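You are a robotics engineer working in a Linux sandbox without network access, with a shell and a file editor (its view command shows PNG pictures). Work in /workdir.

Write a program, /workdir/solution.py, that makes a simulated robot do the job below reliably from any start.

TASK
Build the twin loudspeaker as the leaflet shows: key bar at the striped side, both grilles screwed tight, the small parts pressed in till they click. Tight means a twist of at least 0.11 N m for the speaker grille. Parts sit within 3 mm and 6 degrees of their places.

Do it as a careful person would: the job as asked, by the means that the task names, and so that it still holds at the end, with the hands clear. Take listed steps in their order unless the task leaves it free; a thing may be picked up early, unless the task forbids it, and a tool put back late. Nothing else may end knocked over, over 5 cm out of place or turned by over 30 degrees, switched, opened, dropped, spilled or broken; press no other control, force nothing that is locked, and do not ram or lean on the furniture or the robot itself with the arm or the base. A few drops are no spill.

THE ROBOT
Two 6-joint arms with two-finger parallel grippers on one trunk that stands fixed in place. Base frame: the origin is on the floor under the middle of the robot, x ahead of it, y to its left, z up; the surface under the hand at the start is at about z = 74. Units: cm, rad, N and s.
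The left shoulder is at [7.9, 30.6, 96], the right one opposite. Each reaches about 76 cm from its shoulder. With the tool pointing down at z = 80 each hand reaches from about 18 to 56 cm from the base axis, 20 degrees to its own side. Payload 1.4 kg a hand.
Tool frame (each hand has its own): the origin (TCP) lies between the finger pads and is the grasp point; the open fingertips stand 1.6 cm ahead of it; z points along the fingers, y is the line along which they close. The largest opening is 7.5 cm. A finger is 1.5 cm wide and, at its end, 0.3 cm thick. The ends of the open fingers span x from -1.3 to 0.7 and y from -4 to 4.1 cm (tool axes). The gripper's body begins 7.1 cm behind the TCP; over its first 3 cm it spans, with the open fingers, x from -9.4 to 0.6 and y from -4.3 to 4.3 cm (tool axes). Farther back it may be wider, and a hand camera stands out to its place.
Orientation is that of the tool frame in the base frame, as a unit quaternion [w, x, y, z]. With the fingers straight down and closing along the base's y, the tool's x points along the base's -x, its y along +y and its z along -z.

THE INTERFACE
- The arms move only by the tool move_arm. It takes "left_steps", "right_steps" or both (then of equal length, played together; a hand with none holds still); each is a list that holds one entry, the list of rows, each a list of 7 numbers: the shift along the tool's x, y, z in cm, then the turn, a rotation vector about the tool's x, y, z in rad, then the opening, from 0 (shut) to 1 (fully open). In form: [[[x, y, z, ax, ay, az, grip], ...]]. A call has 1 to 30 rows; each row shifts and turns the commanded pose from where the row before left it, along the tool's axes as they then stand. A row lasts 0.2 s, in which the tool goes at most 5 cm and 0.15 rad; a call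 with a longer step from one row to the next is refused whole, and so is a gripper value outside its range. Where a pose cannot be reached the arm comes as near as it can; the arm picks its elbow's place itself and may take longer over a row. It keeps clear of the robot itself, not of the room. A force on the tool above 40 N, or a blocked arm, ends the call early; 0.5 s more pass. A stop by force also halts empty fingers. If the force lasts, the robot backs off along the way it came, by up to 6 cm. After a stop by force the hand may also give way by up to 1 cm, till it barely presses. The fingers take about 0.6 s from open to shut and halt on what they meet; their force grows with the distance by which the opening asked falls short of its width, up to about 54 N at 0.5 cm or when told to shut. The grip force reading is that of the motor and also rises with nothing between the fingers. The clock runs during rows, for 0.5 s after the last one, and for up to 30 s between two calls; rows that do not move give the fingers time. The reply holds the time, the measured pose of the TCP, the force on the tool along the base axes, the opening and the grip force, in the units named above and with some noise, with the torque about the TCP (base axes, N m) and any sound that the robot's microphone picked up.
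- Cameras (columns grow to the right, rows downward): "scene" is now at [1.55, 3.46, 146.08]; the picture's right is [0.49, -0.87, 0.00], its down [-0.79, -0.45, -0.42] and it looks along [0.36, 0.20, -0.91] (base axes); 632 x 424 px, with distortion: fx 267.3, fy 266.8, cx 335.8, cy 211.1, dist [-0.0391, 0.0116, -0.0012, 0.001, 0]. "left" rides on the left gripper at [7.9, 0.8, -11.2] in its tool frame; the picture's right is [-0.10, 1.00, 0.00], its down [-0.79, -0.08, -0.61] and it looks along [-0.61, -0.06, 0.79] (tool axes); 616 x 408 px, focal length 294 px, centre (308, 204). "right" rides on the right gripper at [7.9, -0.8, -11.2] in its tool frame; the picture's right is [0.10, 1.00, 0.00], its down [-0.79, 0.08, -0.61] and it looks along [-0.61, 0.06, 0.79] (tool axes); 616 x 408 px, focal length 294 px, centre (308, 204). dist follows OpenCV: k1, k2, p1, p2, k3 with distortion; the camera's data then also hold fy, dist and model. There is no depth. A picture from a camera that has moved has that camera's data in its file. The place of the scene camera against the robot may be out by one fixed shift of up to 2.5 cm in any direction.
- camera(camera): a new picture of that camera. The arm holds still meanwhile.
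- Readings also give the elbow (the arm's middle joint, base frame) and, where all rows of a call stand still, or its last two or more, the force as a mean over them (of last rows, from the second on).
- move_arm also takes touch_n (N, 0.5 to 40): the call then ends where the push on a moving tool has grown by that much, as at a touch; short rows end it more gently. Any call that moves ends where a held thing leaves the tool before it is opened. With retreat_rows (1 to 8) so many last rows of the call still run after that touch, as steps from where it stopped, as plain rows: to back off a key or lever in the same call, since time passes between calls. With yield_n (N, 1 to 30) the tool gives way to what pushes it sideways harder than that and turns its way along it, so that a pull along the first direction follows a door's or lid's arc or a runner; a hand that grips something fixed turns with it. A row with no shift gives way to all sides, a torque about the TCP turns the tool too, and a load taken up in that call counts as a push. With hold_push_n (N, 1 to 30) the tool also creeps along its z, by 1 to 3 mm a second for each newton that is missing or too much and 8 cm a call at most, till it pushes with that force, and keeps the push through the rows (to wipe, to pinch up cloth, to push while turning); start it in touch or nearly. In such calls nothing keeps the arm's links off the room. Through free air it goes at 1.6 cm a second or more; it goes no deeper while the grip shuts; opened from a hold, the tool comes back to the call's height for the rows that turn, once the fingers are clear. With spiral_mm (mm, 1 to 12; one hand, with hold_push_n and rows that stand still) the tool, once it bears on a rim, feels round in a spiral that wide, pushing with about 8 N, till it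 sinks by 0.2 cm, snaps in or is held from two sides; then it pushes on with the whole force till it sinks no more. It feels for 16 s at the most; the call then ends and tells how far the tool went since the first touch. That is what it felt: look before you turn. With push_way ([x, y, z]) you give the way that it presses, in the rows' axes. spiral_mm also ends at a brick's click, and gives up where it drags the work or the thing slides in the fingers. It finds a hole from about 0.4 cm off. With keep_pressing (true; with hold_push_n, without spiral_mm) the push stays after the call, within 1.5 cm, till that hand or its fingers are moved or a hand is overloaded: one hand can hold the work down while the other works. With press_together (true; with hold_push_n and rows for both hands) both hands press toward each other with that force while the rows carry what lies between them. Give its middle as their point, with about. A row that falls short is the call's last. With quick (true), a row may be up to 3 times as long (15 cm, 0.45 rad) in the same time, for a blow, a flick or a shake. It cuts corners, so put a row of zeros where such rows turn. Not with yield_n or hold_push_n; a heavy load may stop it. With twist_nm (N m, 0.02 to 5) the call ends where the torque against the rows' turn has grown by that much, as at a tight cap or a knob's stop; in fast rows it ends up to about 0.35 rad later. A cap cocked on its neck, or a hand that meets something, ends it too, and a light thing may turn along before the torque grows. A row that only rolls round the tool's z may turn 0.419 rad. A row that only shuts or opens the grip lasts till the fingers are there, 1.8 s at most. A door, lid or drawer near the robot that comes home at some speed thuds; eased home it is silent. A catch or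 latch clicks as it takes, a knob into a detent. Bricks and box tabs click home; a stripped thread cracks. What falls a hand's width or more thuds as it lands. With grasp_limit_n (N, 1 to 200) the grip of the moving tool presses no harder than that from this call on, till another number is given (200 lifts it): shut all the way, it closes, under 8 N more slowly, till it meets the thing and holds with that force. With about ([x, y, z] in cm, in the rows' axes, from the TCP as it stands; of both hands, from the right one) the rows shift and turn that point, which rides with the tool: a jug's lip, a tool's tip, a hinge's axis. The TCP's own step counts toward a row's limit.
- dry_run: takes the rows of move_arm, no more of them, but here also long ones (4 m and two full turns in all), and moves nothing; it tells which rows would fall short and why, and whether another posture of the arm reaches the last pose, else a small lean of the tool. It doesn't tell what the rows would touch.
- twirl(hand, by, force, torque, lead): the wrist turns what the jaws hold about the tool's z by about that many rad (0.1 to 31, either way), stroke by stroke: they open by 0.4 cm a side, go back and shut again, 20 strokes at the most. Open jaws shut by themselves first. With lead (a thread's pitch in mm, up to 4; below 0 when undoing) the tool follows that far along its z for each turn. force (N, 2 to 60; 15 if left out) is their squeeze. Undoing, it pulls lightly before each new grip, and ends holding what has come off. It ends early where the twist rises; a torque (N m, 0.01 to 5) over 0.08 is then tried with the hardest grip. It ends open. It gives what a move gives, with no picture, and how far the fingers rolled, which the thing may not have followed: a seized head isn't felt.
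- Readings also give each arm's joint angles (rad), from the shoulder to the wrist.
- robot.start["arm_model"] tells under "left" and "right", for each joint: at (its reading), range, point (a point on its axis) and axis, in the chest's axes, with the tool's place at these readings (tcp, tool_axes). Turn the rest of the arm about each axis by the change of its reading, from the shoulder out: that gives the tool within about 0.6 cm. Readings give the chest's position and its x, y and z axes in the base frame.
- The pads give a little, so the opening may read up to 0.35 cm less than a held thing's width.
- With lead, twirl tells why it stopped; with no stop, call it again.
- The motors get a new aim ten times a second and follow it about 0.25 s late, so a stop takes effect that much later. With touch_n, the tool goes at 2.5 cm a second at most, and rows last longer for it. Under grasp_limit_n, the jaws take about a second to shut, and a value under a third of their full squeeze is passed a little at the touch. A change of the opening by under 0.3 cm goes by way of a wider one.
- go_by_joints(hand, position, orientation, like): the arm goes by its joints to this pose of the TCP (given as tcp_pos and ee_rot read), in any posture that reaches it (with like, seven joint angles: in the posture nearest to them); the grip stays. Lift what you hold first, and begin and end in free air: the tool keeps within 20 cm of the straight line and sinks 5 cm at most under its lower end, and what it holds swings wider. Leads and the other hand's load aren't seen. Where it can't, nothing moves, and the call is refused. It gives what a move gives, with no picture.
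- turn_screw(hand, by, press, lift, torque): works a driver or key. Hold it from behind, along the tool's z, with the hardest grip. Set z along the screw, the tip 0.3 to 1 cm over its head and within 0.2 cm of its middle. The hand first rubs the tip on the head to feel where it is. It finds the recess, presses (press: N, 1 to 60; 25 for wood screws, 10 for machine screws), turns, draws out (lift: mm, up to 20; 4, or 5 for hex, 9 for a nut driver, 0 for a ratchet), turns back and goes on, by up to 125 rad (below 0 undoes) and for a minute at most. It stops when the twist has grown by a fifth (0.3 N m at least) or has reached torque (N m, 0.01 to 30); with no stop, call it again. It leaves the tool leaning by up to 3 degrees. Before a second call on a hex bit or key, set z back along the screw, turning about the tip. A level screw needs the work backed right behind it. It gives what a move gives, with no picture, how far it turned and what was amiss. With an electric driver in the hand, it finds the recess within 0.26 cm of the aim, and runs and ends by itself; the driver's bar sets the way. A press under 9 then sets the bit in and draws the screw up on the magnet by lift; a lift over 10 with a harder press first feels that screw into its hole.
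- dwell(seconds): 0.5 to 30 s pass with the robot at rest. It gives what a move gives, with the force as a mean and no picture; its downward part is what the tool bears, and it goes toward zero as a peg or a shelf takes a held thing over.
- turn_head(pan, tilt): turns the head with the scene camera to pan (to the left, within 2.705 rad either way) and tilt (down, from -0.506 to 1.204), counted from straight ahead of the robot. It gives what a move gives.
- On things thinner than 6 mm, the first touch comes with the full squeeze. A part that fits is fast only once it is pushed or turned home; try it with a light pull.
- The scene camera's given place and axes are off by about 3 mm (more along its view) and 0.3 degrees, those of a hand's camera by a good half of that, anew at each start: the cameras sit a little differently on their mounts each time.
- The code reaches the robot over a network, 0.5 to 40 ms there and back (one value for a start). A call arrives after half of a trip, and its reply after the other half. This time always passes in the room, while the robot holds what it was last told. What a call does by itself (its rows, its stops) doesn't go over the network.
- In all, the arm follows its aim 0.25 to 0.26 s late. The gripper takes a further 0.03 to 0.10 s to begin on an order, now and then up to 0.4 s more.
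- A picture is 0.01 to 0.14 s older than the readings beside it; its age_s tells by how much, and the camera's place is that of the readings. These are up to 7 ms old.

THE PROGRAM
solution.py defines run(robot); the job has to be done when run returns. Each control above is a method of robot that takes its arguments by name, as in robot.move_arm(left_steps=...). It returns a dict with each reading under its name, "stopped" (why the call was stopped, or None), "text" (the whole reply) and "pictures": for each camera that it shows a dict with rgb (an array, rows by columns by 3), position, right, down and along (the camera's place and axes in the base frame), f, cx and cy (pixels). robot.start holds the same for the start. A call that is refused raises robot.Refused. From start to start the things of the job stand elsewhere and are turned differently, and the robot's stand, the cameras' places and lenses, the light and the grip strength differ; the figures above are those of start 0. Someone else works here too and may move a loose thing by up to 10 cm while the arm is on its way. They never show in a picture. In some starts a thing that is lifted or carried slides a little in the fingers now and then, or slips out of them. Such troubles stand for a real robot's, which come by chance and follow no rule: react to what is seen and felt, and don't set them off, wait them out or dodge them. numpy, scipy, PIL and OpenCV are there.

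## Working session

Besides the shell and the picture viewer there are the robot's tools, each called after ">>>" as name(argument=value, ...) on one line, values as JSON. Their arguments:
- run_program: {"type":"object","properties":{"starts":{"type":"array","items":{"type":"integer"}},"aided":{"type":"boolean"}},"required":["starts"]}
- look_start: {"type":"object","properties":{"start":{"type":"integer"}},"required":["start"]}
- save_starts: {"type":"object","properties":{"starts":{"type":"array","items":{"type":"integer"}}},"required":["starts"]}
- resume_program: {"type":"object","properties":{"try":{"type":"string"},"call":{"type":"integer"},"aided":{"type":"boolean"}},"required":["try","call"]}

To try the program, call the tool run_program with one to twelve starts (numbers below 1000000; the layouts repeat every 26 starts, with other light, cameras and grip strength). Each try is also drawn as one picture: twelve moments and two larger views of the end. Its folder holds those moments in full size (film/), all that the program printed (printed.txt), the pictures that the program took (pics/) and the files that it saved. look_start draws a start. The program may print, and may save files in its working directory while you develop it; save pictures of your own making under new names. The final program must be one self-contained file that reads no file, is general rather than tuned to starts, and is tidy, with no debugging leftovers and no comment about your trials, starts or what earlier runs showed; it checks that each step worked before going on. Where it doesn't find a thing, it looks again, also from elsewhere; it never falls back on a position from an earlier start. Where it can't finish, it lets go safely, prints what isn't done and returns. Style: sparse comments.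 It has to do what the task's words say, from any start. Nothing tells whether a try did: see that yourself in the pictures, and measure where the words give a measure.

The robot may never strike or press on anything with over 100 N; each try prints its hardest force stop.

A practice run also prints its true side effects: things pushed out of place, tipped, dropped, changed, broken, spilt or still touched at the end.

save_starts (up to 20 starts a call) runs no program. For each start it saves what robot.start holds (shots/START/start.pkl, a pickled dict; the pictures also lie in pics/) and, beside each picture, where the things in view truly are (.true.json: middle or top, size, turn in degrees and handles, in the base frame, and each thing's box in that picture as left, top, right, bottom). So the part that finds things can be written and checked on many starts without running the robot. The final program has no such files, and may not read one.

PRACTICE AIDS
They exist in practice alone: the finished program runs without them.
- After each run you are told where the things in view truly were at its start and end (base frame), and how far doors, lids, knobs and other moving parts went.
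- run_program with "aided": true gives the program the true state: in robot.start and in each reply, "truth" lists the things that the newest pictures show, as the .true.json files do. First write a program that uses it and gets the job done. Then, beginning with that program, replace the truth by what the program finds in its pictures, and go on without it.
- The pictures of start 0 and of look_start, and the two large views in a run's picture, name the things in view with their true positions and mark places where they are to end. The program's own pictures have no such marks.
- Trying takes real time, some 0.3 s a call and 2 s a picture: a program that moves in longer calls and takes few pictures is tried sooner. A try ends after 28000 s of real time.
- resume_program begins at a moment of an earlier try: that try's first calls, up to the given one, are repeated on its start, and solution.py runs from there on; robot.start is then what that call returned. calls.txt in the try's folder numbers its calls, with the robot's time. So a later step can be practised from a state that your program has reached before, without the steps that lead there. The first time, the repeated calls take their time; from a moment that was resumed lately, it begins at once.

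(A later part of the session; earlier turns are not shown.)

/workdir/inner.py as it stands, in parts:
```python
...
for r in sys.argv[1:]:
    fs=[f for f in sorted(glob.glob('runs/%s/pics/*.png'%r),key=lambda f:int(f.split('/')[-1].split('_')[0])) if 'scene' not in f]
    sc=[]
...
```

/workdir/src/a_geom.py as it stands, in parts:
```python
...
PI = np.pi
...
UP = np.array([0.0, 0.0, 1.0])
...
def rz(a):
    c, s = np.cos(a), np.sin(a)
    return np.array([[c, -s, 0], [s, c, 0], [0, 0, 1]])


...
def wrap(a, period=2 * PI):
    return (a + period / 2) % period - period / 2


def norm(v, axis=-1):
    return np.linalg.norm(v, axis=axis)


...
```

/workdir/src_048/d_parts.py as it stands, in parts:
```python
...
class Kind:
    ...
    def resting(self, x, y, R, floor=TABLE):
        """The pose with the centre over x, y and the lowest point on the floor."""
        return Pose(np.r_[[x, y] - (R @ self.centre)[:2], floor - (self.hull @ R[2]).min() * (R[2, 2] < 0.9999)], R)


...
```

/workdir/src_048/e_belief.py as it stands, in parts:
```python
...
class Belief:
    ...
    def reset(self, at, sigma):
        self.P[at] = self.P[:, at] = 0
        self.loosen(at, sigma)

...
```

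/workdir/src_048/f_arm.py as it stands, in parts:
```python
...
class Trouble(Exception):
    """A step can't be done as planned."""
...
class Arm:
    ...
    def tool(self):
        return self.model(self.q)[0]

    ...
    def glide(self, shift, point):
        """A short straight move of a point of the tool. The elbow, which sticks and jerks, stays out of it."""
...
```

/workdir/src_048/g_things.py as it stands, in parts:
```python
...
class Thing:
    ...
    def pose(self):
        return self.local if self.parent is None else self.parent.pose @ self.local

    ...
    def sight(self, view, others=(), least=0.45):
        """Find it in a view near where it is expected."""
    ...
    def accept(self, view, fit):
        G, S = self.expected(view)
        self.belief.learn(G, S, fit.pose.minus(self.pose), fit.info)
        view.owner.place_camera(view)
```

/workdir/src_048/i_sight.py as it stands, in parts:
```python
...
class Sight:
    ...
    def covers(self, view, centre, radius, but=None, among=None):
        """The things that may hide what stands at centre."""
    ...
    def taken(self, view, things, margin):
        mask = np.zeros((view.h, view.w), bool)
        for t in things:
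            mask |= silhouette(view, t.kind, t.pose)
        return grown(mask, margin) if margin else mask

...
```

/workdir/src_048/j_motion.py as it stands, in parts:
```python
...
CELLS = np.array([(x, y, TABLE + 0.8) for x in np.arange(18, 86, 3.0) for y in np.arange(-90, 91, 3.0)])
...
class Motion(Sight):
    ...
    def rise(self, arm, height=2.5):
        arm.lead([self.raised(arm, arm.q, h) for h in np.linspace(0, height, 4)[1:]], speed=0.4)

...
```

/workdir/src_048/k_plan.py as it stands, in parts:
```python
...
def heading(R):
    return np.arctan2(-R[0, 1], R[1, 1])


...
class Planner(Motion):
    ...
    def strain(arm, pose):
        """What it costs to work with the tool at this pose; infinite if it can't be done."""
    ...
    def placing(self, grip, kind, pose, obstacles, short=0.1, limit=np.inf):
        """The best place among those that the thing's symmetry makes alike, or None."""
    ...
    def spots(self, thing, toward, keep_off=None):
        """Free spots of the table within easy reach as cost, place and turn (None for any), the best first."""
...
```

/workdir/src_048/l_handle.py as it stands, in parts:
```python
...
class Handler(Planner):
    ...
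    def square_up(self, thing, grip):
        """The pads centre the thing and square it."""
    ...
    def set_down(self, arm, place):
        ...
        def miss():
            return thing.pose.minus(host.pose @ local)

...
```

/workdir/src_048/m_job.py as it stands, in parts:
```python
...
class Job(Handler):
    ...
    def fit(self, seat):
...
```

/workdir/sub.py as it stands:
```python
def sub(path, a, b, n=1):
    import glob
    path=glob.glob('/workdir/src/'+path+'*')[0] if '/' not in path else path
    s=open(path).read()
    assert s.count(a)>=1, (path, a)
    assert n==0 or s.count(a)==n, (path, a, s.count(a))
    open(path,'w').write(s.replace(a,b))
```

```bash
cd /workdir && python - <<'E'
import cv2,glob,numpy as np
r='runs/050_start57575'
fs=sorted(glob.glob(r+'/pics/*.png'),key=lambda f:int(f.split('/')[-1].split('_')[0]))
print([f.split('/')[-1][:-4] for f in fs[-45:]])
ims=[]
for f in [fs[i] for i in (-30,-27,-25,-23,-21,-19,-16,-12,-8,-1)]:
    im=cv2.imread(f)[:300,:616].copy(); cv2.putText(im,f.split('/')[-1],(5,18),0,0.55,(0,255,255),1); ims.append(im)
for r in ('runs/050_start91349','runs/050_start2118'):
    end=cv2.imread(sorted(glob.glob(r+'/film/*.png'))[-1])
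    h=cv2.cvtColor(end,cv2.COLOR_BGR2HSV)
    m=((h[...,0]>6)&(h[...,0]<18)&(h[...,1]>160)&(h[...,2]>70)); m[:end.shape[0]//2-30]=0
    y,x=[int(np.median(a)) for a in np.nonzero(m)]
    ims.append(cv2.resize(end[y-45:y+45,x-92:x+92],(616,300),interpolation=cv2.INTER_CUBIC))
cv2.imwrite('v/b.png',np.vstack([np.hstack(ims[i:i+3]) for i in (0,3,6,9)]))
E
tail -25 runs/050_start57575/calls.txt | tr '\n' ';'; cat src/k_plan.py
```

```text
['053_left', '055_left', '061_right', '063_right', '066_right', '068_right', '071_right', '073_right', '075_right', '078_right', '080_right', '083_right', '085_right', '090_scene', '092_right', '096_right', '099_right', '105_right', '113_right', '118_left', '125_left', '127_left', '132_left', '144_left', '148_left', '153_left', '160_left', '164_left', '173_left', '186_left', '197_left', '206_left', '219_left', '230_left', '239_left', '252_left', '262_left', '271_left', '284_left', '295_left', '304_left', '317_left', '327_left', '336_left', '349_left']
304 380.0 s move_arm;305 380.7 s move_arm;306 381.5 s move_arm;307 382.2 s move_arm;308 382.9 s move_arm;309 383.6 s move_arm;310 384.3 s move_arm;311 385.1 s move_arm;312 388.0 s move_arm;313 389.5 s move_arm;314 391.0 s move_arm;315 391.0 s camera;316 393.3 s move_arm;317 395.1 s move_arm;318 396.6 s move_arm;319 398.1 s move_arm;320 399.7 s move_arm;321 401.4 s move_arm;322 403.0 s move_arm;323 404.6 s move_arm;324 406.3 s move_arm;325 407.7 s move_arm;326 409.6 s move_arm;327 411.0 s move_arm;328 412.5 s move_arm;

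# ---------------------------------------------------------------- choosing grips and places

TURNS = (0, 0.3, -0.3, 0.6, -0.6, 0.9, -0.9, 1.2, -1.2, 1.5, -1.5, 1.85, -1.85)
PITCHES = (0.17, 0.0, 0.32, -0.2, 0.46, 0.58, 0.7, 0.8, 0.9, -0.4, -0.55)


class Seat:
    """Where a part belongs on its host, how deep it goes in and how much play it has there.
    press, for a part that clicks in, is the height at which fingertips push it home and how far apart.
    thread is how much further down a part screws. The finer the fit, the less the hand should lean,
    since its camera can't tell distance."""

    def __init__(self, name, on, at, depth, play, press=None, thread=0.0):
        self.name, self.on, self.local = name, on, Pose(at)
        self.depth, self.play, self.press, self.thread, self.thing = depth, play, press, thread, None
        self.short = 0.45 * depth if press else 0.05 if thread else 0.6
        self.lean = 0.3 if play < 0.15 else 0.6

    @property
    def host(self):
        return self.on.thing if isinstance(self.on, Seat) else self.on

    @property
    def pose(self):
        return self.host.pose @ self.local


class Grip:
    """A way to hold a thing: the tool's pose and the middle of the grip, in the thing's frame."""

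    def __init__(self, arm, tool, point, width, cost):
        self.arm, self.tool, self.point, self.width, self.cost = arm, tool, np.array(point, float), width, cost
        self.strain, self.opening = cost, None


class Place:
    """Where a held thing is to go, how far short of it the fingers let it come, and how wide they may open there."""

    def __init__(self, pose, cost, short, opening):
        self.pose, self.cost, self.short, self.opening = pose, cost, short, opening


def heading(R):
    return np.arctan2(-R[0, 1], R[1, 1])


def pitch_of(R):
    return np.arctan2(-R[2, 0], -R[2, 2])


def way_out(R):
    """The steepest way along which open fingers slide off what lies between them."""
    return unit(UP - R[2, 1] * R[:, 1])


class Planner(Motion):
    @staticmethod
    def strain(arm, pose):
        """What it costs to work with the tool at this pose; infinite if it can't be done."""
        q = arm.joints(pose, 0.04)
        if q is None or arm.joints(pose.shifted(3 * UP), 0.01) is None:
            return np.inf
        margin = np.minimum(q - Q_LO, Q_HI - q)
        pitch = pitch_of(pose.R)
        return 4 * np.maximum(0.2 - margin, 0).sum() + 2 * max(0.65 + BEND - q[2], 0) + 0.12 * abs(q[5]) \
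            + 0.3 * abs(q[4] - PI / 2) + abs(pitch - 0.15) + 2 * max(pitch - 0.5, 0) + max(-pitch, 0)

    def hand_gap(self, arm, pose, width, obstacles, table=True):
        pts, room = arm.points(width)
        gap = self.clearance(pose(pts), room, obstacles, 1.5, False)
        return min(gap, (pose(pts)[:, 2] - room).min() - TABLE + 0.2) if table else gap

    def grips(self, thing):
        """All grips that an arm can reach, the best first. Whether they are free is left to vet."""
        pose, out = thing.pose, []
        for rank, (point, closing, width, reach) in enumerate(thing.kind.grips):
            spot, any_way = pose(point), closing is None and abs(pose.R[2, 2]) > 0.97
            for arm in self.arms:
                azimuth, far = bearing(arm, spot)
                if any_way:
                    ways = [rz(azimuth + turn)[:, 1] for turn in TURNS]
                else:
                    y = unit(np.cross(UP, pose.R[:, 2])) if closing is None else pose.R @ rz(closing)[:, 0]
                    ways = [y, -y] if abs(y[2]) < 0.75 else []
                for y in ways * int(far < 73):
                    z = unit(y * y[2] - UP)
                    for pitch in PITCHES:
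                        R = np.c_[np.cross(y, z), y, z] @ ry(-pitch)
                        tool = Pose(spot - R @ [0.05 + 0.25 * np.sin(pitch), 0, reach], R)
                        tool.p[2] += max(TABLE + 0.14 - tool(finger_points(width))[:, 2].min(), 0)
                        cost = self.strain(arm, tool) + 0.1 * rank + thing.kind.mass * 1.5 * norm((spot - thing.centre)[:2])
                        if cost < np.inf:
                            out.append(Grip(arm, pose.inv @ tool, point, width, cost))
        return sorted(out, key=lambda g: g.cost)

    def vet(self, thing, grip, obstacles):
        """Find how wide the fingers may open on their way to a grip."""
        for rise in np.arange(0, 0.4 if thing.parent is None else 0.6, 0.05):
            lifted = grip.tool.shifted(rise * thing.pose.R[2])
            if thing.shape.distance(lifted(finger_points(grip.width + 0.5))).min() > 0.1 and (
                    thing.parent is None or self.hand_gap(grip.arm, thing.pose @ lifted, grip.width + 0.4, obstacles) > 0.2):
                break
        else:
            return False
        arm, tool = grip.arm, thing.pose @ lifted
        up = way_out(tool.R)
        for penalty, extra in ((0, 1.8), (0.2, 1.2), (0.7, 0.7), (1.5, 0.4)):
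            opening = min(grip.width + extra, OPEN)
            gap = min(self.hand_gap(arm, tool.shifted(h * up), w, obstacles)
                      for h, w in ((0, opening), (0, grip.width), (1.5, opening), (3, opening)))
            swept = np.concatenate([tool.shifted(h * up)(finger_points(opening)) for h in (0, 0.6, 1.3, 2)])
            if gap > 0.2 and thing.shape.distance(thing.pose.inv(swept)).min() > 0.09:
                view = max(self.hiding(tool.shifted(h * up)(arm.mount.p), thing.centre, thing) for h in (1, 3))
                grip.tool, grip.opening = lifted, opening
                grip.cost += penalty + 2 * max(0.3 - gap, 0) + 3 * view + max(0.8 - opening + grip.width, 0)
                grip.cost += 1.5 * sum(a is arm and norm(tool.minus(p) * [1, 1, 1, 6, 6, 6]) < 2.2 for a, p in self.failed_grips)
                return view < 1.5
        return False

    def place(self, grip, pose, obstacles, short=0.0, limit=np.inf):
        """Whether the grip can bring its thing to within short above this pose."""
        arm, tool = grip.arm, pose @ grip.tool
        if limit <= 0 or not -0.7 < pitch_of(tool.R) < 1.2 or abs(tool.R[2, 1]) > 0.75:
            return None
        cost = self.strain(arm, tool) + 2 * abs(tool.R[2, 1])
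        if TRUNK.hides(pose.p + circle(0, 0, 1, 0, 4), tool(arm.mount.p), 0.4).any():
            return None
        rise = 0.0
        while rise <= short and cost + rise < limit:
            gap = self.hand_gap(arm, tool.shifted(rise * UP), grip.width, obstacles)
            for penalty, extra in ((0, 1.0), (0.4, 0.5)) * int(gap > 0.04):
                opening = min(grip.width + extra, OPEN)
                if all(self.hand_gap(arm, tool.shifted((rise + h) * UP), opening, obstacles) > (0.12 if h else 0.04) for h in (0, 0.5, 2)):
                    beside = self.hand_gap(arm, tool.shifted((rise + 0.5) * UP), grip.width, obstacles)
                    return Place(pose, cost + penalty + rise + 6 * max(0.3 - beside, 0), rise, opening)
            rise += max(0.06, 0.05 - gap)
        return None

    def placing(self, grip, kind, pose, obstacles, short=0.1, limit=np.inf):
        """The best place among those that the thing's symmetry makes alike, or None."""
        y = grip.tool.R[:, 1]
        if kind.period:
            turns = np.arange(0, 6.28, kind.period)
        elif abs(pose.R[2, 2]) > 0.97:
            turns = (bearing(grip.arm, pose.p)[0] - heading(pose.R @ grip.tool.R) + np.array(TURNS)) * np.sign(pose.R[2, 2])
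        else:
            turns = np.arctan2(pose.R[2, 1], pose.R[2, 0]) - np.arctan2(y[1], y[0]) + np.array([PI / 2, -PI / 2])
        best = None
        for turn in turns:
            found = self.place(grip, pose @ Pose(R=rz(turn)), obstacles, short, limit)
            if found and found.cost < limit:
                best, limit = found, found.cost
        return best

    def offers(self, thing, obstacles):
        """The free grips, about the best first, without those that a round thing makes alike."""
        given = []
        for grip in self.grips(thing):
            key = grip.arm, round(pitch_of(thing.pose.R @ grip.tool.R), 2), round(grip.point[2], 1)
            if given.count(key) < 3 and self.vet(thing, grip, obstacles):
                if not thing.kind.period and abs(thing.pose.R[2, 2]) > 0.97:
                    given += [key] * (3 if grip.cost < grip.strain + 0.1 else 1)
                given += [key] * int(grip.strain > 3)
                yield grip

    def choose(self, thing, pose, short=0.1, offers=None, obstacles=None, lean=np.inf):
        """The cheapest way to bring a thing to a pose in one move: cost, grip and place."""
        obstacles, best = obstacles or self.obstacles(thing), (np.inf, None, None)
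        for grip in offers or self.offers(thing, obstacles):
            if grip.strain > best[0]:
                break
            cost = grip.cost + 0.2 * (grip.arm not in self.unparked) + 20 * max(pitch_of(grip.tool.R) - lean, 0)
            place = self.placing(grip, thing.kind, pose, obstacles, short, best[0] - cost)
            if place:
                best = cost + place.cost, grip, place
        return best

    def raking(self, thing):
        """How to draw a part nearer: the arm, its pose with the shut fingers sloping down over the part, their lowest point,
        and whether that lies behind the part or only on it. On its side the hand reaches furthest. None if there's no way."""
        arm, obstacles = min(self.arms, key=lambda a: bearing(a, thing.centre)[1]), self.obstacles(thing)
        azimuth, top = bearing(arm, thing.centre)[0], thing.pose(thing.kind.hull)[:, 2].max()
        ahead = rz(azimuth)[:, 0]
        edge = 0.1 * (thing.shape.distance(thing.pose.inv(thing.centre + np.outer(np.arange(0.1, 4, 0.1), ahead))) < 0.4).sum()
        depths = [edge + 1.0, edge + 0.6, edge + 0.2] + [d for d in np.arange(0.8, 0.7 - edge, -0.4) if d < edge - 0.6]
        for depth, pitch, turn, side in product(depths, np.arange(0.55, 1.25, 0.05), (0, 0.2, -0.2), (1, -1, 0)):
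            R, tip = stance(azimuth + turn, pitch) @ rz(side * PI / 2), np.array([0.05 if side else 0.5, -0.28 * side, TIP])
            drop = np.clip((depth - edge + 0.4) / np.tan(pitch + 0.17), 0, top - TABLE - 0.2)
            tool = Pose(np.r_[thing.centre[:2], top - drop] + depth * ahead - R @ tip, R)
            if arm.joints(tool, 0.05) is not None and self.hand_gap(arm, tool, 0, obstacles) > 0.3 and all(
                    self.hand_gap(arm, tool.shifted(-h * ahead - 0.5 * UP), 0, obstacles, False) > 0.3 for h in (0, 2.5)):
                return arm, tool, tip, depth > edge
        return None

    def room_at(self, points, but, keep_off=None):
        """How far each point of the table is from everything on it, and from the case if it stood at keep_off."""
        P = np.c_[points, np.full(len(points), TABLE + 0.3)]
        out = np.minimum(self.inland(P), P[:, 0] - 19)
        if keep_off is not None:
            out = np.minimum(out, norm(np.maximum(np.abs(keep_off.inv(P)[:, :2]) - [11.3, 5.8], 0)) - 0.7)
        for t in self.things:
            if t is not but and t.parent is None:
                lo, hi, Q = t.kind.hull.min(0)[:2], t.kind.hull.max(0)[:2], t.pose.inv(P)[:, :2]
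                gap = norm(Q - np.clip(Q, lo, hi)) if t.name in LARGE else norm((P - t.centre)[:, :2]) - t.kind.radius
                out = np.minimum(out, gap - 1.0 * (t.name in ("case", "leaflet")))
        return out

    def spots(self, thing, toward, keep_off=None):
        """Free spots of the table within easy reach as cost, place and turn (None for any), the best first."""
        grid = np.stack(np.meshgrid(np.arange(26, 58, 2.0), np.arange(-56, 57, 2.0)), -1).reshape(-1, 2)
        far = np.array([norm(grid - shoulder(arm.side)[:2]) for arm in toward]).min(0)
        grid, far = grid[(far < 56) & (far > 24)], far[(far < 56) & (far > 24)]
        cost = 0.12 * np.maximum(far - 43, 0) + 0.1 * np.maximum(30 - far, 0) + 0.02 * norm(grid - thing.centre[:2])
        if thing.name in SMALL:
            room = self.room_at(grid, thing, keep_off) - thing.kind.radius
            out = [(c + 0.25 * max(5.5 - r, 0), p, None) for c, p, r in zip(cost, grid, room) if r > 1.5]
        else:
            plan = np.array([(x, y, 0) for x in np.linspace(-11, 11, 11) for y in np.linspace(-5.5, 5.5, 6)])
            out = []
            for yaw in np.arange(12) * PI / 12:
                room = self.room_at((grid[:, None] + (plan @ rz(yaw).T)[:, :2]).reshape(-1, 2), thing, keep_off)
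                out += [(c + 0.5 * max(3 - r, 0), p, yaw) for c, p, r in zip(cost, grid, room.reshape(len(grid), -1).min(1)) if r > 1.0]
        return sorted(out, key=lambda o: o[0])

    def staging(self, thing, seat=None, keep_off=None):
        """The cheapest way to put a thing down elsewhere, from where it goes well to its seat: cost, grip and place."""
        kind, here, obstacles = thing.kind, thing.local, self.obstacles(thing)
        offers = list(self.offers(thing, obstacles))
        toward = [min(self.arms, key=lambda a: bearing(a, seat.pose.p)[1])] if seat else self.arms
        spots, options = [], []
        for cost, spot, yaw in self.spots(thing, toward, keep_off) + self.spots(thing, self.arms, keep_off):
            reached = any(bearing(arm, np.r_[spot, 0])[1] < 60 for arm in {g.arm for g in offers})
            if reached and len(spots) < 6 and all(norm(spot - p) > 9 or yaw != y for _, p, y in spots):
                spots.append((cost, spot, yaw))
        for cost, spot, yaw in spots * bool(offers):
            for R in kind.rests[:1] if here.tilt < 0.1 else kind.rests + kind.leans * int(here.tilt > 2):
                level = abs(R[2, 2]) > 0.999
                for turn in np.arange(0, kind.period + 0.01 if level else 6.28, PI / 6) if yaw is None else (yaw, yaw + PI):
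                    pose = kind.resting(*spot, rz(turn) @ R)
                    first, grip, place = self.choose(thing, pose, 0.1, offers, obstacles)
                    if grip and (norm(pose.p - here.p) > 5 or norm(place.pose.minus(here)[3:]) > 0.4):
                        options.append((first + cost, grip, place))
        best = np.inf, None, None
        for cost, grip, place in sorted(options, key=lambda o: o[0] + 2 * o[2].pose.tilt)[:40]:
            if cost + 0.5 < best[0]:
                thing.local = place.pose
                onward = self.choose(thing, seat.pose, seat.short, lean=seat.lean)[0] if seat else np.inf
                thing.local = here
                best = min(best, (cost + min(onward, 7 * bool(seat) + 4 * place.pose.tilt), grip, place), key=lambda o: o[0])
        return best

    def accessible(self, seat, obstacles):
        """Whether some grip leaves room for the hand at a seat."""
        thing = self.named(seat.name)[0]
        here, thing.local = thing.local, seat.pose
        grips, thing.local = self.grips(thing), here
        high = seat.pose.shifted(seat.short * UP)
        return any(self.hand_gap(g.arm, high @ g.tool, g.width + 1, obstacles) > 0.2 for g in grips if g.cost < 1.3)

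    def bench_spots(self, case):
        """Poses for the case in good reach of the arms, with what stands in their way, the best first."""
        out, pose = [], case.local
        others = [t for t in self.things if t is not case and t.parent is None]
        skins = [t.pose(t.kind.skin if t.name in LARGE else t.kind.centre[None]) for t in others]
        marks = np.array([(*p, 0) for p in COLLARS + POSTS])
        corners = np.array([(x, y, 0) for x in (-11.3, 11.3) for y in (-5.8, 5.8)])
        bases = np.array([shoulder(side)[:2] for side in SIDES])
        P = np.concatenate(skins)
        starts = np.cumsum([0] + [len(s) for s in skins])[:-1]
        size = np.array([0 if t.name in LARGE else t.kind.radius for t in others])
        fixed = np.array([t.name in ("rack", "leaflet") for t in others])
        dear = np.array([9.0 if t.name == "baffle" else 4.0 if t.kind.size < 3.5 else 2.5 for t in others])
        poses = [flat(x, y, pose.yaw + turn) for x in np.arange(24, 48, 2.0) for y in np.arange(-24, 25, 2.0)
                 for turn in np.radians(np.arange(-90, 91, 15))]
        for at in poses + [pose]:
            far = norm(at(marks)[:, None, :2] - bases)
            if far[:2].min(1).max() > 45.5 or far.min() < 24 or self.inland(at(corners)).min() < 0.5 or at(corners)[:, 0].min() < 19:
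                continue
            gap = np.minimum.reduceat(norm(np.maximum(np.abs(at.inv(P)[:, :2]) - [11.3, 5.8], 0)), starts) - size
            blocked = (gap < 1.2) & (at is not pose)
            if not (blocked & fixed).any():
                cost = dear[blocked].sum() + 0.6 * (np.maximum(3.5 - gap, 0) * ~blocked * ~fixed).sum() \
                    + 0.2 * np.maximum(far.max(0) - 48, 0).sum() + 1.5 * (at is not pose) + 0.5 * abs(wrap(at.yaw - pose.yaw)) \
                    + 0.5 * max(far[:2].min(1).max() - 42, 0) + 0.3 * max(23 - at(corners)[:, 0].min(), 0)
                out.append((cost, at, [t for t, b in zip(others, blocked) if b]))
        return sorted(out, key=lambda o: o[0])
```

View /workdir/v/b.png

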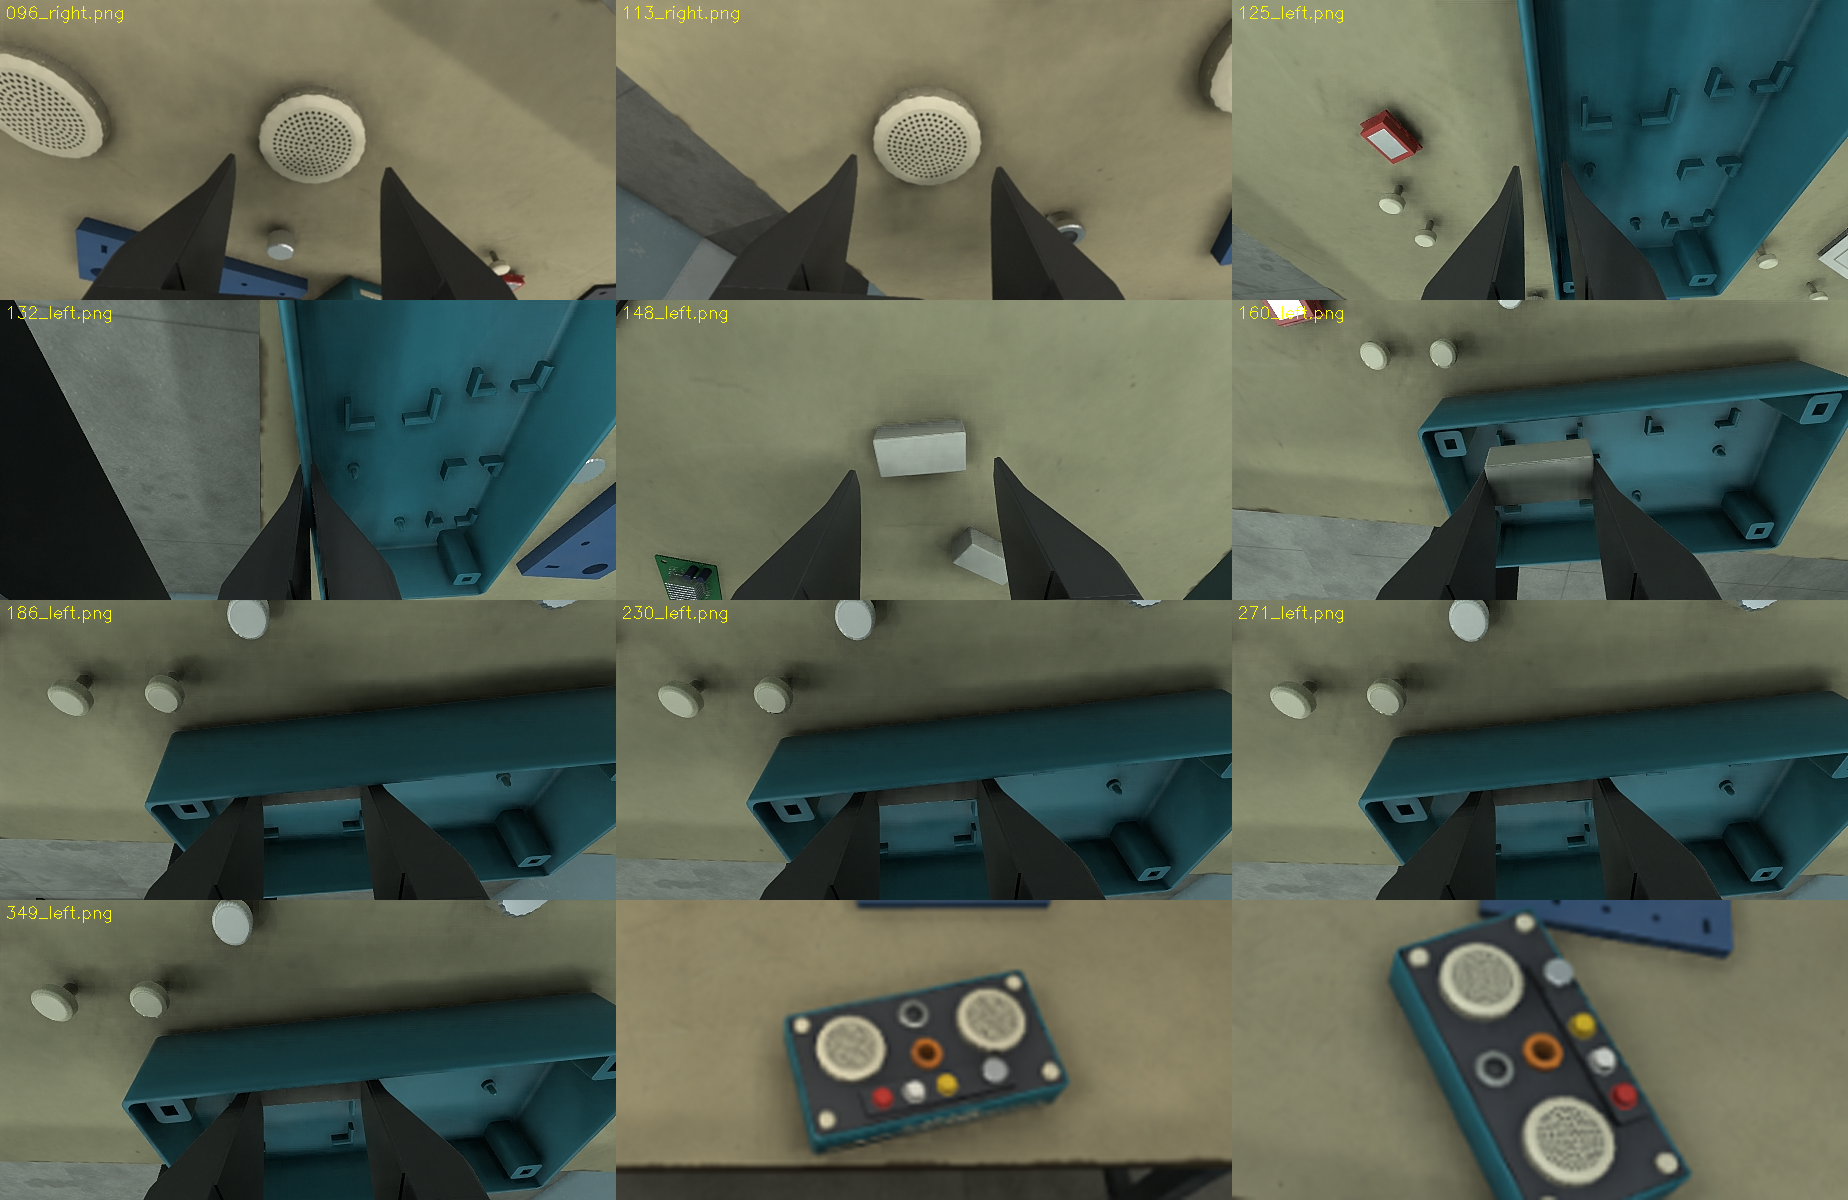

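```bash
cd /workdir && cat src/j_motion.py
```

```text
# ---------------------------------------------------------------- getting about

PATIENCE = 4000
PARK = np.array([-1.5, -0.2, 1.6, 1.4, PI / 2, 0])
CELLS = np.array([(x, y, TABLE + 0.8) for x in np.arange(18, 86, 3.0) for y in np.arange(-90, 91, 3.0)])


def stance(azimuth, pitch):
    """The tool's axes with the fingers leaning by pitch toward azimuth."""
    return rz(azimuth) @ ry(-pitch) @ DOWN


def bearing(arm, point):
    d = point - shoulder(arm.side)
    return np.arctan2(d[1], d[0]), norm(d[:2])


class Motion(Sight):
    def __init__(self, robot):
        super().__init__(robot)
        self.dice, self.wary = np.random.default_rng(0), False
        self.unparked, self.unseen, self.failed_grips = set(self.arms), np.ones(len(CELLS)), []

    @property
    def overdue(self):
        return max(arm.reply["clock"] for arm in self.arms) > PATIENCE

    def obstacles(self, *skip):
        return [(t.shape, t.pose.inv, t.centre, t.kind.radius, t.pose(t.kind.hull)[:, 2].max())
                for t in self.things if t not in skip and not isinstance(t.parent, Arm)]

    @staticmethod
    def clearance(P, room, obstacles, far=3.0, table=True):
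        out = min(far, (P[:, 2] - room).min() - TABLE if table else far)
        if (P[:, 0] - room).min() < 17.6 + far:
            out = min(out, (TRUNK.distance(P) - room).min() - 0.8)
        low = P[:, 2] - room
        for shape, inverse, centre, radius, top in obstacles:
            k = np.flatnonzero(low < top + out)
            k = k[norm(P[k] - centre) - room[k] < radius + out]
            if len(k):
                out = min(out, (shape.distance(inverse(P[k])) - room[k]).min())
        return out

    def carried_points(self, arm):
        return arm.points(max(arm.width, arm.grip * OPEN), None if arm.held is None else arm.held.local(arm.held.kind.skin))

    @staticmethod
    def raised(arm, q, height):
        pose = arm.model(q)[0]
        inward = unit((shoulder(arm.side) - pose.p) * [1, 1, 0])
        for back in (0, 0.3, 0.7, 1.2):
            higher = arm.joints(pose.shifted(height * (UP + back * inward)), 0.0)
            if higher is not None:
                return higher
        return q - [0, height / 50, 0, 0, 0, 0]

    def route(self, arm, goal):
        """Readings that lead straight up, across in free air, and straight down to goal."""
        pts, room = self.carried_points(arm)
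        obstacles, want = self.obstacles(), 2.2 + 1.5 * arm.doubt()

        def free(qs):
            return self.clearance(np.concatenate([arm.model(q)[0](pts[::2]) for q in qs]), np.tile(room[::2], len(qs)),
                                  obstacles, want + 1)

        def ladder(q, extra):
            steps = [q]
            while len(steps) < 10 and (free(steps[-1:]) < want + 0.3 or extra > 0):
                extra -= 1.5 * (free(steps[-1:]) >= want + 0.3)
                steps.append(self.raised(arm, q, 1.5 * len(steps)))
            return steps

        best = -np.inf, None
        for extra, fold in ((0, 0), (1.5, 0), (3, 0), (6, 0), (3, 0.5), (6, 0.5), (9, 0), (6, 1)):
            up, down = ladder(arm.q, extra), ladder(goal, extra)
            across = [up[-1], down[-1]]
            if fold:
                tucked = [q + fold * np.r_[0, PARK[1:4] - q[1:4], 0, 0] for q in across]
                across[1:1] = tucked
            gap = min(free(np.linspace(a, b, 2 + int(norm(b - a) / 0.06))) for a, b in zip(across, across[1:]))
            if gap > best[0]:
                best = gap, up[1:] + across[1:-1] + down[::-1]
            if gap > want:
                break
        return best[1]

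    def rise(self, arm, height=2.5):
        arm.lead([self.raised(arm, arm.q, h) for h in np.linspace(0, height, 4)[1:]], speed=0.4)

    def travel(self, arm, goal, exact=False, speed=0.8):
        q = arm.joints(goal, 0.0) if isinstance(goal, Pose) else goal
        if q is None:
            raise Trouble("out of reach")
        for other in self.arms:
            if other is not arm and other in self.unparked and goal is not PARK:
                self.park(other)
        self.unparked.add(arm)
        for _ in range(2):
            if arm.adrift or norm(arm.aim - arm.q) > 0.05:
                self.rise(arm, 3)
                arm.resync(arm.q)
            if arm.lead(self.route(arm, q), speed=speed):
                return arm.resync(arm.aim) if exact else None
            arm.adrift = True
        raise Trouble("the %s arm was stopped on its way" % arm.side)

    def park(self, arm):
        if arm in self.unparked:
            self.travel(arm, PARK)
            self.unparked.discard(arm)

    def viewpoint(self, arm, point, azimuth, pitch, distance, row=130):
        R, mount = stance(azimuth, pitch), arm.mount
        return Pose(point - distance * unit(R @ mount.R @ [0, (row - 204) / 294, 1]) - R @ mount.p, R)

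    def can_look(self, arm, pose, obstacles):
        pts, room = self.carried_points(arm)
        need = 1.5 + 2 * arm.doubt()
        return arm.joints(pose, 0.08) is not None and self.clearance(pose(pts), room, obstacles, need + 1) > need

    def hiding(self, eye, point, but=None):
        """The share of a spot that things hide from eye, or more than all of it behind the robot's trunk."""
        rim = point + circle(0, 0, 0.8, 0, 6)
        behind = [t.shape.hides(t.pose.inv(rim), t.pose.inv(eye), 0.15) for t in self.things
                  if t is not but and 1 < norm(t.centre - point) < 18 + t.kind.radius]
        return np.any(behind + [np.zeros(6)], 0).mean() + 2 * TRUNK.hides(rim, eye, 0.4).any()

    def look_at(self, point, distance=24, avoid=(), thing=None, slant=0.15):
        """A hand camera's view of point, from another side than those in avoid, or None."""
        if self.overdue:
            raise Trouble("it takes too long")
        obstacles, options = self.obstacles(), []
        for arm in self.arms:
            azimuth, reach = bearing(arm, point)
            for turn in (0, 0.4, -0.4, 0.9, -0.9, 1.5, -1.5):
                for pitch in (0.15, -0.15, 0.4, 0.65):
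                    for far in (1, 1.25, 1.55):
                        pose = self.viewpoint(arm, point, azimuth + turn, pitch, distance * far)
                        eye = pose(arm.mount.p)
                        same = sum(np.exp(-(norm(unit(eye - point) - unit(e - point)) / 0.35) ** 2) for e in avoid)
                        cost = 0.2 * abs(turn) + abs(pitch - slant) + 2 * (far - 1) + 2 * same + reach / 40
                        options.append((cost + 0.5 * (arm not in self.unparked), arm, pose, eye))
        best = np.inf, None, None
        for cost, arm, pose, eye in sorted(options, key=lambda o: o[0]):
            if cost < best[0] and self.can_look(arm, pose, obstacles):
                stretch = max(BEND + 0.7 - arm.joints(pose)[2], 0)
                best = min(best, (cost + 3 * self.hiding(eye, point, thing) + 2 * stretch, arm, pose), key=lambda o: o[0])
        if best[1] is not None:
            self.travel(best[1], best[2])
            return best[1].view()

    def orient(self, view, thing):
        """Observe a nearly symmetric thing, and weigh up which way round it stands."""
        others, pose = self.covers(view, thing.centre, thing.kind.radius, thing), thing.local
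        fits = []
        for turn in (0, PI):
            thing.local = pose @ Pose(R=rz(turn))
            fits.append(thing.sight(view, others))
        flip = int(fits[1].match > fits[0].match)
        best, half = fits[flip], Pose(R=rz(PI))
        thing.local = pose @ half if flip and best.good else pose
        if best.good:
            other = track(view, thing.shape, best.pose @ half, prior_info([0.05] * 3 + [0.005] * 3), others, (2, 1.5, 1.5))
            lead = (best.match - other.match) * best.count + (1 - 2 * flip) * thing.lead
            thing.accept(view, best)
            thing.local = thing.local @ half if lead < 0 else thing.local
            thing.lead, thing.sure = abs(lead), abs(lead) > 50
        return best.good

    def calibrate(self, arm, looks):
        """Learn the arm's errors by looking at the large things from many postures."""
        good = 0
        for _ in range(looks + 6):
            targets = [t for t in self.things if t.name in ("case", "baffle", "rack")]
            obstacles, best = self.obstacles(), (-np.inf, None)
            for _ in range(150):
                thing = targets[self.dice.integers(len(targets))]
                first = arm.doubt() > 0.8
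                point = thing.centre + [*self.dice.uniform(-3, 3, 2) * (not first), 1]
                turn, pitch = self.dice.uniform([-1.6, -0.25], [1.6, 0.7]) * (0.5 if first else 1)
                pose = self.viewpoint(arm, point, bearing(arm, point)[0] + turn, pitch, self.dice.uniform(20, 32) + 10 * first, 115)
                q = arm.joints(pose, 0.1)
                if q is not None and self.can_look(arm, pose, obstacles):
                    S = self.belief.spread(self.belief.rows((arm.at, arm.model(q)[1])) * np.c_[[1, 1, 1, 15, 15, 15]])
                    gain = (1 if first else np.trace(S)) * (0.4 if thing.name == "rack" else 1 if thing.sure else 2) \
                        / norm(pose(arm.mount.p) - point)
                    best = max(best, (gain * self.dice.uniform(0.7, 1), pose), key=lambda o: o[0])
            if best[1] is None:
                break
            self.travel(arm, best[1])
            good += self.see_large(arm.view())
            if good >= looks:
                return True
        return False

    @staticmethod
    def in_sight(view, P, things, margin):
        seen = view.clear(view.project(P), margin) & ~TRUNK.hides(P, view.cam.p, 0.5)
        for t in things:
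            if t.name in LARGE:
                seen &= ~t.shape.hides(t.pose.inv(P), t.pose.inv(view.cam.p), 0.5)
        return seen

    def share_seen(self, view, thing):
        pose = thing.pose
        P = pose(thing.kind.skin)
        if view.cam.inv(P)[:, 2].min() < 2:
            return 0.0
        seen = view.clear(view.project(P), 2)
        for shape, at, _ in self.covers(view, thing.centre, thing.kind.radius, thing):
            seen &= ~shape.hides(at.inv(P), at.inv(view.cam.p), -0.03)
        return seen.mean()

    def see_large(self, view):
        """Observe the case, baffle and rack as far as they show. Tells whether one was found."""
        found = False
        shown = [(self.share_seen(view, t), t) for t in self.things if t.name in ("case", "baffle", "rack")]
        for share, thing in sorted(shown, key=lambda s: -s[0] / norm(s[1].centre - view.cam.p)):
            if share > 0.4 and norm(thing.centre - view.cam.p) < 55:
                if thing.kind.period > PI and not thing.sure:
                    found |= self.orient(view, thing)
                else:
                    good = self.observe(view, thing).good or share > 0.6 and self.follow(view, thing)
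                    thing.astray = not good and (thing.astray or share > 0.8)
                    found |= good
        return found

    def follow(self, view, thing):
        """Observe a large thing that may have been pushed a little, with what is built into it."""
        root, kept = lineage(thing)[0], self.belief.P.copy()
        root.stir(1.2, 0.06)
        if self.observe(view, thing, 0.55).good:
            return True
        self.belief.P = kept
        return False

    def scan(self, view, within=36):
        """Bring the list up to date with all that a close view shows."""
        self.see_large(view)
        near = np.flatnonzero((norm(CELLS - view.cam.p) < within) & (view.cam.inv(CELLS)[:, 2] > 5))
        self.unseen[near[self.in_sight(view, CELLS[near], self.things, 12)]] *= 0.2
        known, doubtful = [], []
        for t in list(self.things):
            plain = t.name in SMALL and t.parent is None and norm(t.centre - view.cam.p) < within \
                and self.share_seen(view, t) > 0.85
            (doubtful if plain and not (t.sure and self.confirm(view, t)) else known).append(t)
        for guess in self.find_small(view, known, within + 4):
            twins = [t for t in self.things if t.name in SMALL and t.parent is None and norm(t.centre - guess.centre) < 1.3
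                     or t in doubtful and t.name == guess.name and norm(t.centre - guess.centre) < 3]
            if not any(t not in doubtful for t in twins):
                self.rethink(view, known, twins, [guess] + guess.rivals)
        for t in doubtful:
            if t in self.things:
                self.rethink(view, known, [t], [])

    def rethink(self, view, known, twins, guesses):
        """Put in place of doubtful things what best explains this view and the last ones of their spot."""
        guesses = guesses + [g for t in twins for g in t.guesses]
        for t in twins:
            self.forget(t)
        if not guesses:
            return
        look = view, view.blind | self.taken(view, known, 2), self.covers(view, guesses[0].centre, 3, among=known)
        looks = [look for t in twins for look in t.looks][-2:] + [look]
        spare = {name: self.wary and sum(t.sure for t in self.named(name)) >= KINDS[name].count for name in SMALL}
        trials = sorted(weigh(looks, guesses), key=lambda trial: 6 * spare[trial[0].name] - evidence(trial))
        trial, best = trials[0], trials[0][-1]
        rivals = [t for t in trials if not t[-1].like(best)]
        margin = evidence(trial) - max([0] + [evidence(t) for t in rivals])
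        match = sum(g.support for g in trial) / max(sum(g.fit.count for g in trial), 1)
        say("  rethink", best.name, best.centre[:2], "%.0f" % np.degrees(best.pose.tilt), len(looks), "m%.2f margin %.0f of %.0f" % (match, margin, evidence(trial)), ["%.2f/%.2f" % (g.match, g.share) for g in trial], [(t[-1].name, round(np.degrees(t[-1].pose.tilt))) for t in rivals[:1]])
        if (match > 0.4 or margin > 50) and best.match > 0.3 and any(g.plain(0.15) for g in trial) \
                and evidence(trial) > 17 * spare[best.name] and not self.occupied(best):
            thing = self.note_down(view, best.name, best.pose, 0.15)
            if len(looks) == 1:
                sure = best.seen > 0.8 and match > 0.6 and best.plain(0.3) and best.pose.tilt < 0.01 and margin > 10 and not self.wary
            else:
                sure = match > (0.38 if margin > 100 else 0.47) and any(g.plain(0.3) and g.seen > 0.6 for g in trial) \
                    and (margin > 10 or len(looks) > 2)
            thing.sure = sure and self.observe(view, thing, 0.35).good
            if not thing.sure:
                thing.looks, thing.guesses = looks, [max(t, key=lambda g: g.match) for t in [trial] + rivals[:5]]

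    def occupied(self, guess):
        """Whether a larger thing stands where a guess would have its part."""
        foot = np.r_[guess.centre[:2], TABLE]
        return any(t.shape.hides(t.pose.inv(foot[None]), t.pose.inv(foot + 30 * UP), 0.2).any() for t in self.things
                   if t.parent is None and t.name != "leaflet" and t.kind.radius > 1.3 * KINDS[guess.name].radius)

    def confirm(self, view, thing):
        """Observe a thing, if its edges are plain, or faint and its colours are there."""
        least = 0.42 if thing.pose.tilt < 0.01 and thing.name != "amplifier" else 0.33
        fit = thing.sight(view, self.covers(view, thing.centre, thing.kind.radius, thing), least)
        if fit.good and not (thing.sure and fit.match > 0.54):
            self.colours(view)
            guess = Patch.around(view, view.blind, thing.name, fit.pose).judge(thing.name, fit.pose)
            guess.match = fit.match
            fit.good = guess.plain(0.15)
        if fit.good:
            thing.accept(view, fit)
        return fit.good

    def survey(self, pan=0.0):
        for arm in self.arms:
            self.park(arm)
        self.robot.turn_head(pan=pan, tilt=1.0)
        view = self.head.view()
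        if self.table is None:
            self.find_table(view)
        if not self.named("leaflet"):
            self.find_leaflet(view)
        self.find_large(view)
        for guess in self.find_small(view, list(self.things), 150, topple=False):
            if guess.match > 0.3 and min(bearing(arm, guess.pose.p)[1] for arm in self.arms) < 80:
                self.note_down(view, guess.name, guess.pose, 0.3)
        return view

    def inspect(self, distance=26):
        """Have a close look at each thing that isn't known for sure."""
        eyes = []
        for _ in range(60):
            todo = [t for t in self.things if t.name in SMALL and not t.sure]
            if not todo:
                return
            side = -1 if self.arms[1] in self.unparked else 1
            thing = max(todo, key=lambda t: side * t.centre[1])
            spot = thing.centre
            before = [eye for at, eye in eyes if norm(at - spot) < 2]
            near = [t.centre for t in todo if norm(t.centre - spot) < 12 and not before and not thing.looks and distance > 20]
            view = len(before) < 4 and self.look_at(np.mean(near + [spot], 0), 19 if thing.looks else distance,
                                                    before + [look[0].cam.p for look in thing.looks], thing, 0.15 + 0.4 * (len(thing.looks) == 1))
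            if view:
                eyes.append((spot, view.cam.p))
                self.scan(view)
            else:
                self.forget(thing)
```

```bash
cd /workdir && sed -n 1,75p src/g_things.py | grep -n -A12 "def __init__" | head -30; python - <<'E'
from sub import sub
sub('m_', '''        """Set down what the hand holds on a free spot."""
        thing, obstacles = arm.held, self.obstacles()
        arm.hold.tool = thing.local.inv
        for R in thing.kind.rests:
            for _, spot, yaw in self.spots(thing, [arm])[:30]:
                for turn in np.arange(6) * PI / 3 if yaw is None else (yaw,):
                    place = self.placing(arm.hold, thing.kind, thing.kind.resting(*spot, rz(turn) @ R), obstacles)
                    if place:
                        return self.set_down(arm, place)
        raise Trouble("no place to put the %s down" % thing.name)
''', '''        """Set down what the hand holds on a free spot, or just above it if the fingertips stand out below the thing."""
        thing = arm.held
        place = self.resting_place(arm, 0.1)
        if place is None:
            self.review_hold(arm)
            place = self.resting_place(arm, 0.1) or self.resting_place(arm, 2.0)
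        if place is None:
            thing.local = arm.hold.taken
            place = self.resting_place(arm, 2.0)
        if place is None:
            raise Trouble("no place to put the %s down" % thing.name)
        self.set_down(arm, place)
''')
sub('m_', '''    def put_away(self, arm):
''', '''    def resting_place(self, arm, short):
        thing, obstacles = arm.held, self.obstacles()
        arm.hold.tool = thing.local.inv
        for R, (_, spot, yaw) in product(thing.kind.rests, self.spots(thing, [arm])[:30]):
            for turn in np.arange(6) * PI / 3 if yaw is None else (yaw,):
                place = self.placing(arm.hold, thing.kind, thing.kind.resting(*spot, rz(turn) @ R), obstacles, short)
                if place:
                    return place
        return None

    def put_away(self, arm):
''')
sub('l_', '''        self.square_up(thing, grip)
''', '''        self.square_up(thing, grip)
        grip.taken = thing.local
''')
sub('k_', 'self.strain, self.opening = cost, None', 'self.strain, self.opening, self.taken = cost, None, None')
sub('l_', '''    def carry(self, arm, goal, height, host=None):
''', '''    def review_hold(self, arm):
        """Lift the held thing into full view, and see whether it lies as believed or still as it was taken."""
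        self.rise(arm, 4)
        view, thing, fits = arm.view(), arm.held, []
        others, starts = self.covers(view, thing.centre, thing.kind.radius, thing), (arm.hold.taken, thing.local)
        self.belief.reset(thing.at, [0.4, 0.03, 0.4, 0.02, 0.25, 0.02])
        for thing.local in starts:
            fits.append(thing.sight(view, others, 0.35))
        best = np.argmax([fit.match * fit.good for fit in fits])
        thing.local = starts[best]
        if fits[best].good:
            thing.accept(view, fits[best])

    def carry(self, arm, goal, height, host=None):
''')
sub('l_', '''            arm.glide((seat.depth + 0.35 - miss()[2]) * UP, thing.local.p)
        raise Trouble("the %s doesn't go in" % thing.name)
''', '''            arm.glide((seat.depth + 0.35 - miss()[2]) * UP, thing.local.p)
        self.failed_entries.append((place.pose.p, heading(arm.tool.R)))
        raise Trouble("the %s doesn't go in" % thing.name)
''')
sub('j_', '''self.unparked, self.unseen, self.failed_grips = set(self.arms), np.ones(len(CELLS)), []
''', '''self.unparked, self.unseen = set(self.arms), np.ones(len(CELLS))
        self.failed_grips, self.failed_entries = [], []
''')
sub('k_', '''        cost = self.strain(arm, tool) + 2 * abs(tool.R[2, 1])
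''', '''        cost = self.strain(arm, tool) + 2 * abs(tool.R[2, 1])
        cost += 1.5 * sum(norm(pose.p - p) < 1 and abs(wrap(heading(tool.R) - way)) < 0.25 for p, way in self.failed_entries)
''')
E
python fin.py new.py; cat off.py; sed -n '/def sight/,/def stir/p' src/g_things.py | head -60; ls runs | grep ^047
```

```text
6:    def __init__(self, robot, belief):
7-        self.robot, self.belief = robot, belief
8-        self.at = belief.block([1.2, 1.2, 1.2, 0.006, 0.006, 0.006])
9-
10-    def view(self, pic=None):
11-        view = View(pic or self.robot.camera(camera="scene")["pictures"]["scene"])
12-        view.owner = self
13-        self.place_camera(view)
14-        return view
15-
16-    def place_camera(self, view):
17-        view.cam, view.errors = view.told.nudged(self.belief.x[self.at]), (self.at, np.eye(6))
18-
--
27:    def __init__(self, belief, name, pose, spread):
28-        self.belief, self.name, self.kind = belief, name, KINDS[name]
29-        self.shape, self.sure, self.fitted, self.clicked, self.astray = self.kind.shape, False, False, False, False
30-        self.at, self.lead, self.home, self.turned, self.twists = belief.block(np.ones(6)), 0.0, None, 0.0, []
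31-        self.looks, self.guesses = [], []
32-        self.put(pose, spread)
33-        belief.things.append(self)
34-
35-    def __repr__(self):
36-        return "%s at %.1f, %.1f" % (self.name, *self.centre[:2])
37-
38-    def put(self, pose, spread, turn=None):
39-        self.parent, self.local = None, pose
attributes never read set()
3043 lines, longest 147
from lv import *
exec(open('dev/dbg.py').read())
class Dummy:
    n=0;Refused=Exception
def state(run,n): return load('/workdir/runs/%s/state_%d.pkl'%(run,n),Dummy())
class Still:
    def place_camera(s,v): pass
def wview(W,run,n):
    v,T=loadv(run,n);v.owner=W.arms[0] if pickle.load(open('runs/%s/v%04d.pkl'%(run,n),'rb'))['side']=='left' else W.arms[1]
    W.mask_robot=lambda view:None
    return v,T
import json
def pic(run,name):
    d=json.load(open('runs/%s/pics/%s.json'%(run,name)));d['rgb']=cv2.imread('runs/%s/pics/%s.png'%(run,name))[...,::-1];return d
rawview=_view;Arm.view=_view
    def sight(self, view, others=(), least=0.45):
        """Find it in a view near where it is expected."""
        S = self.expected(view)[1]
        pose, size = self.pose, self.kind.size
        across = np.linalg.svd([pose.p - view.cam.p])[2][1:]
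        reach = 3 * np.sqrt(np.linalg.eigvalsh(across @ S[:3, :3] @ across.T)[-1]) * view.f[0] / norm(pose.p - view.cam.p)
        info = np.linalg.inv(S)
        if reach < 3.5:
            fit = track(view, self.shape, pose, info, others, (3, 2, 1.5, 1.5))
        else:
            steps = min(int(2 * np.sqrt(S[5, 5]) * size / 1.2), 12)
            turns = np.outer(np.arange(-steps, steps + 1), [0, 0, 0, 0, 0, 1.2 / size])
            fit = seek(view, self.shape, pose, info, min(reach, 70), others, turns)
        if self.name in LARGE and view.dist is None:
            least = max(least, 0.62 if reach > 12 else 0.54)
            if reach > 6 and fit.match < 0.68 and fit.count > 100:
                nudges = np.random.default_rng(0).multivariate_normal(np.zeros(6), 1.5 * S, 20)
                nudges[:, :3] -= nudges[:, :3] @ across.T @ across
                fit = max(fit, seek(view, self.shape, pose, info, min(reach, 70), others, nudges, tries=5), key=lambda f: f.match)
        change = fit.pose.minus(pose)
        fit.surprise = change @ np.linalg.solve(S, change)
        fit.good = fit.match > least and fit.surprise < 40 and fit.count > (25 if self.name in LARGE and reach > 3.5 else 5)
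        return fit

    def accept(self, view, fit):
        G, S = self.expected(view)
        self.belief.learn(G, S, fit.pose.minus(self.pose), fit.info)
        view.owner.place_camera(view)
047_start159
047_start160
047_start165
047_start178
```

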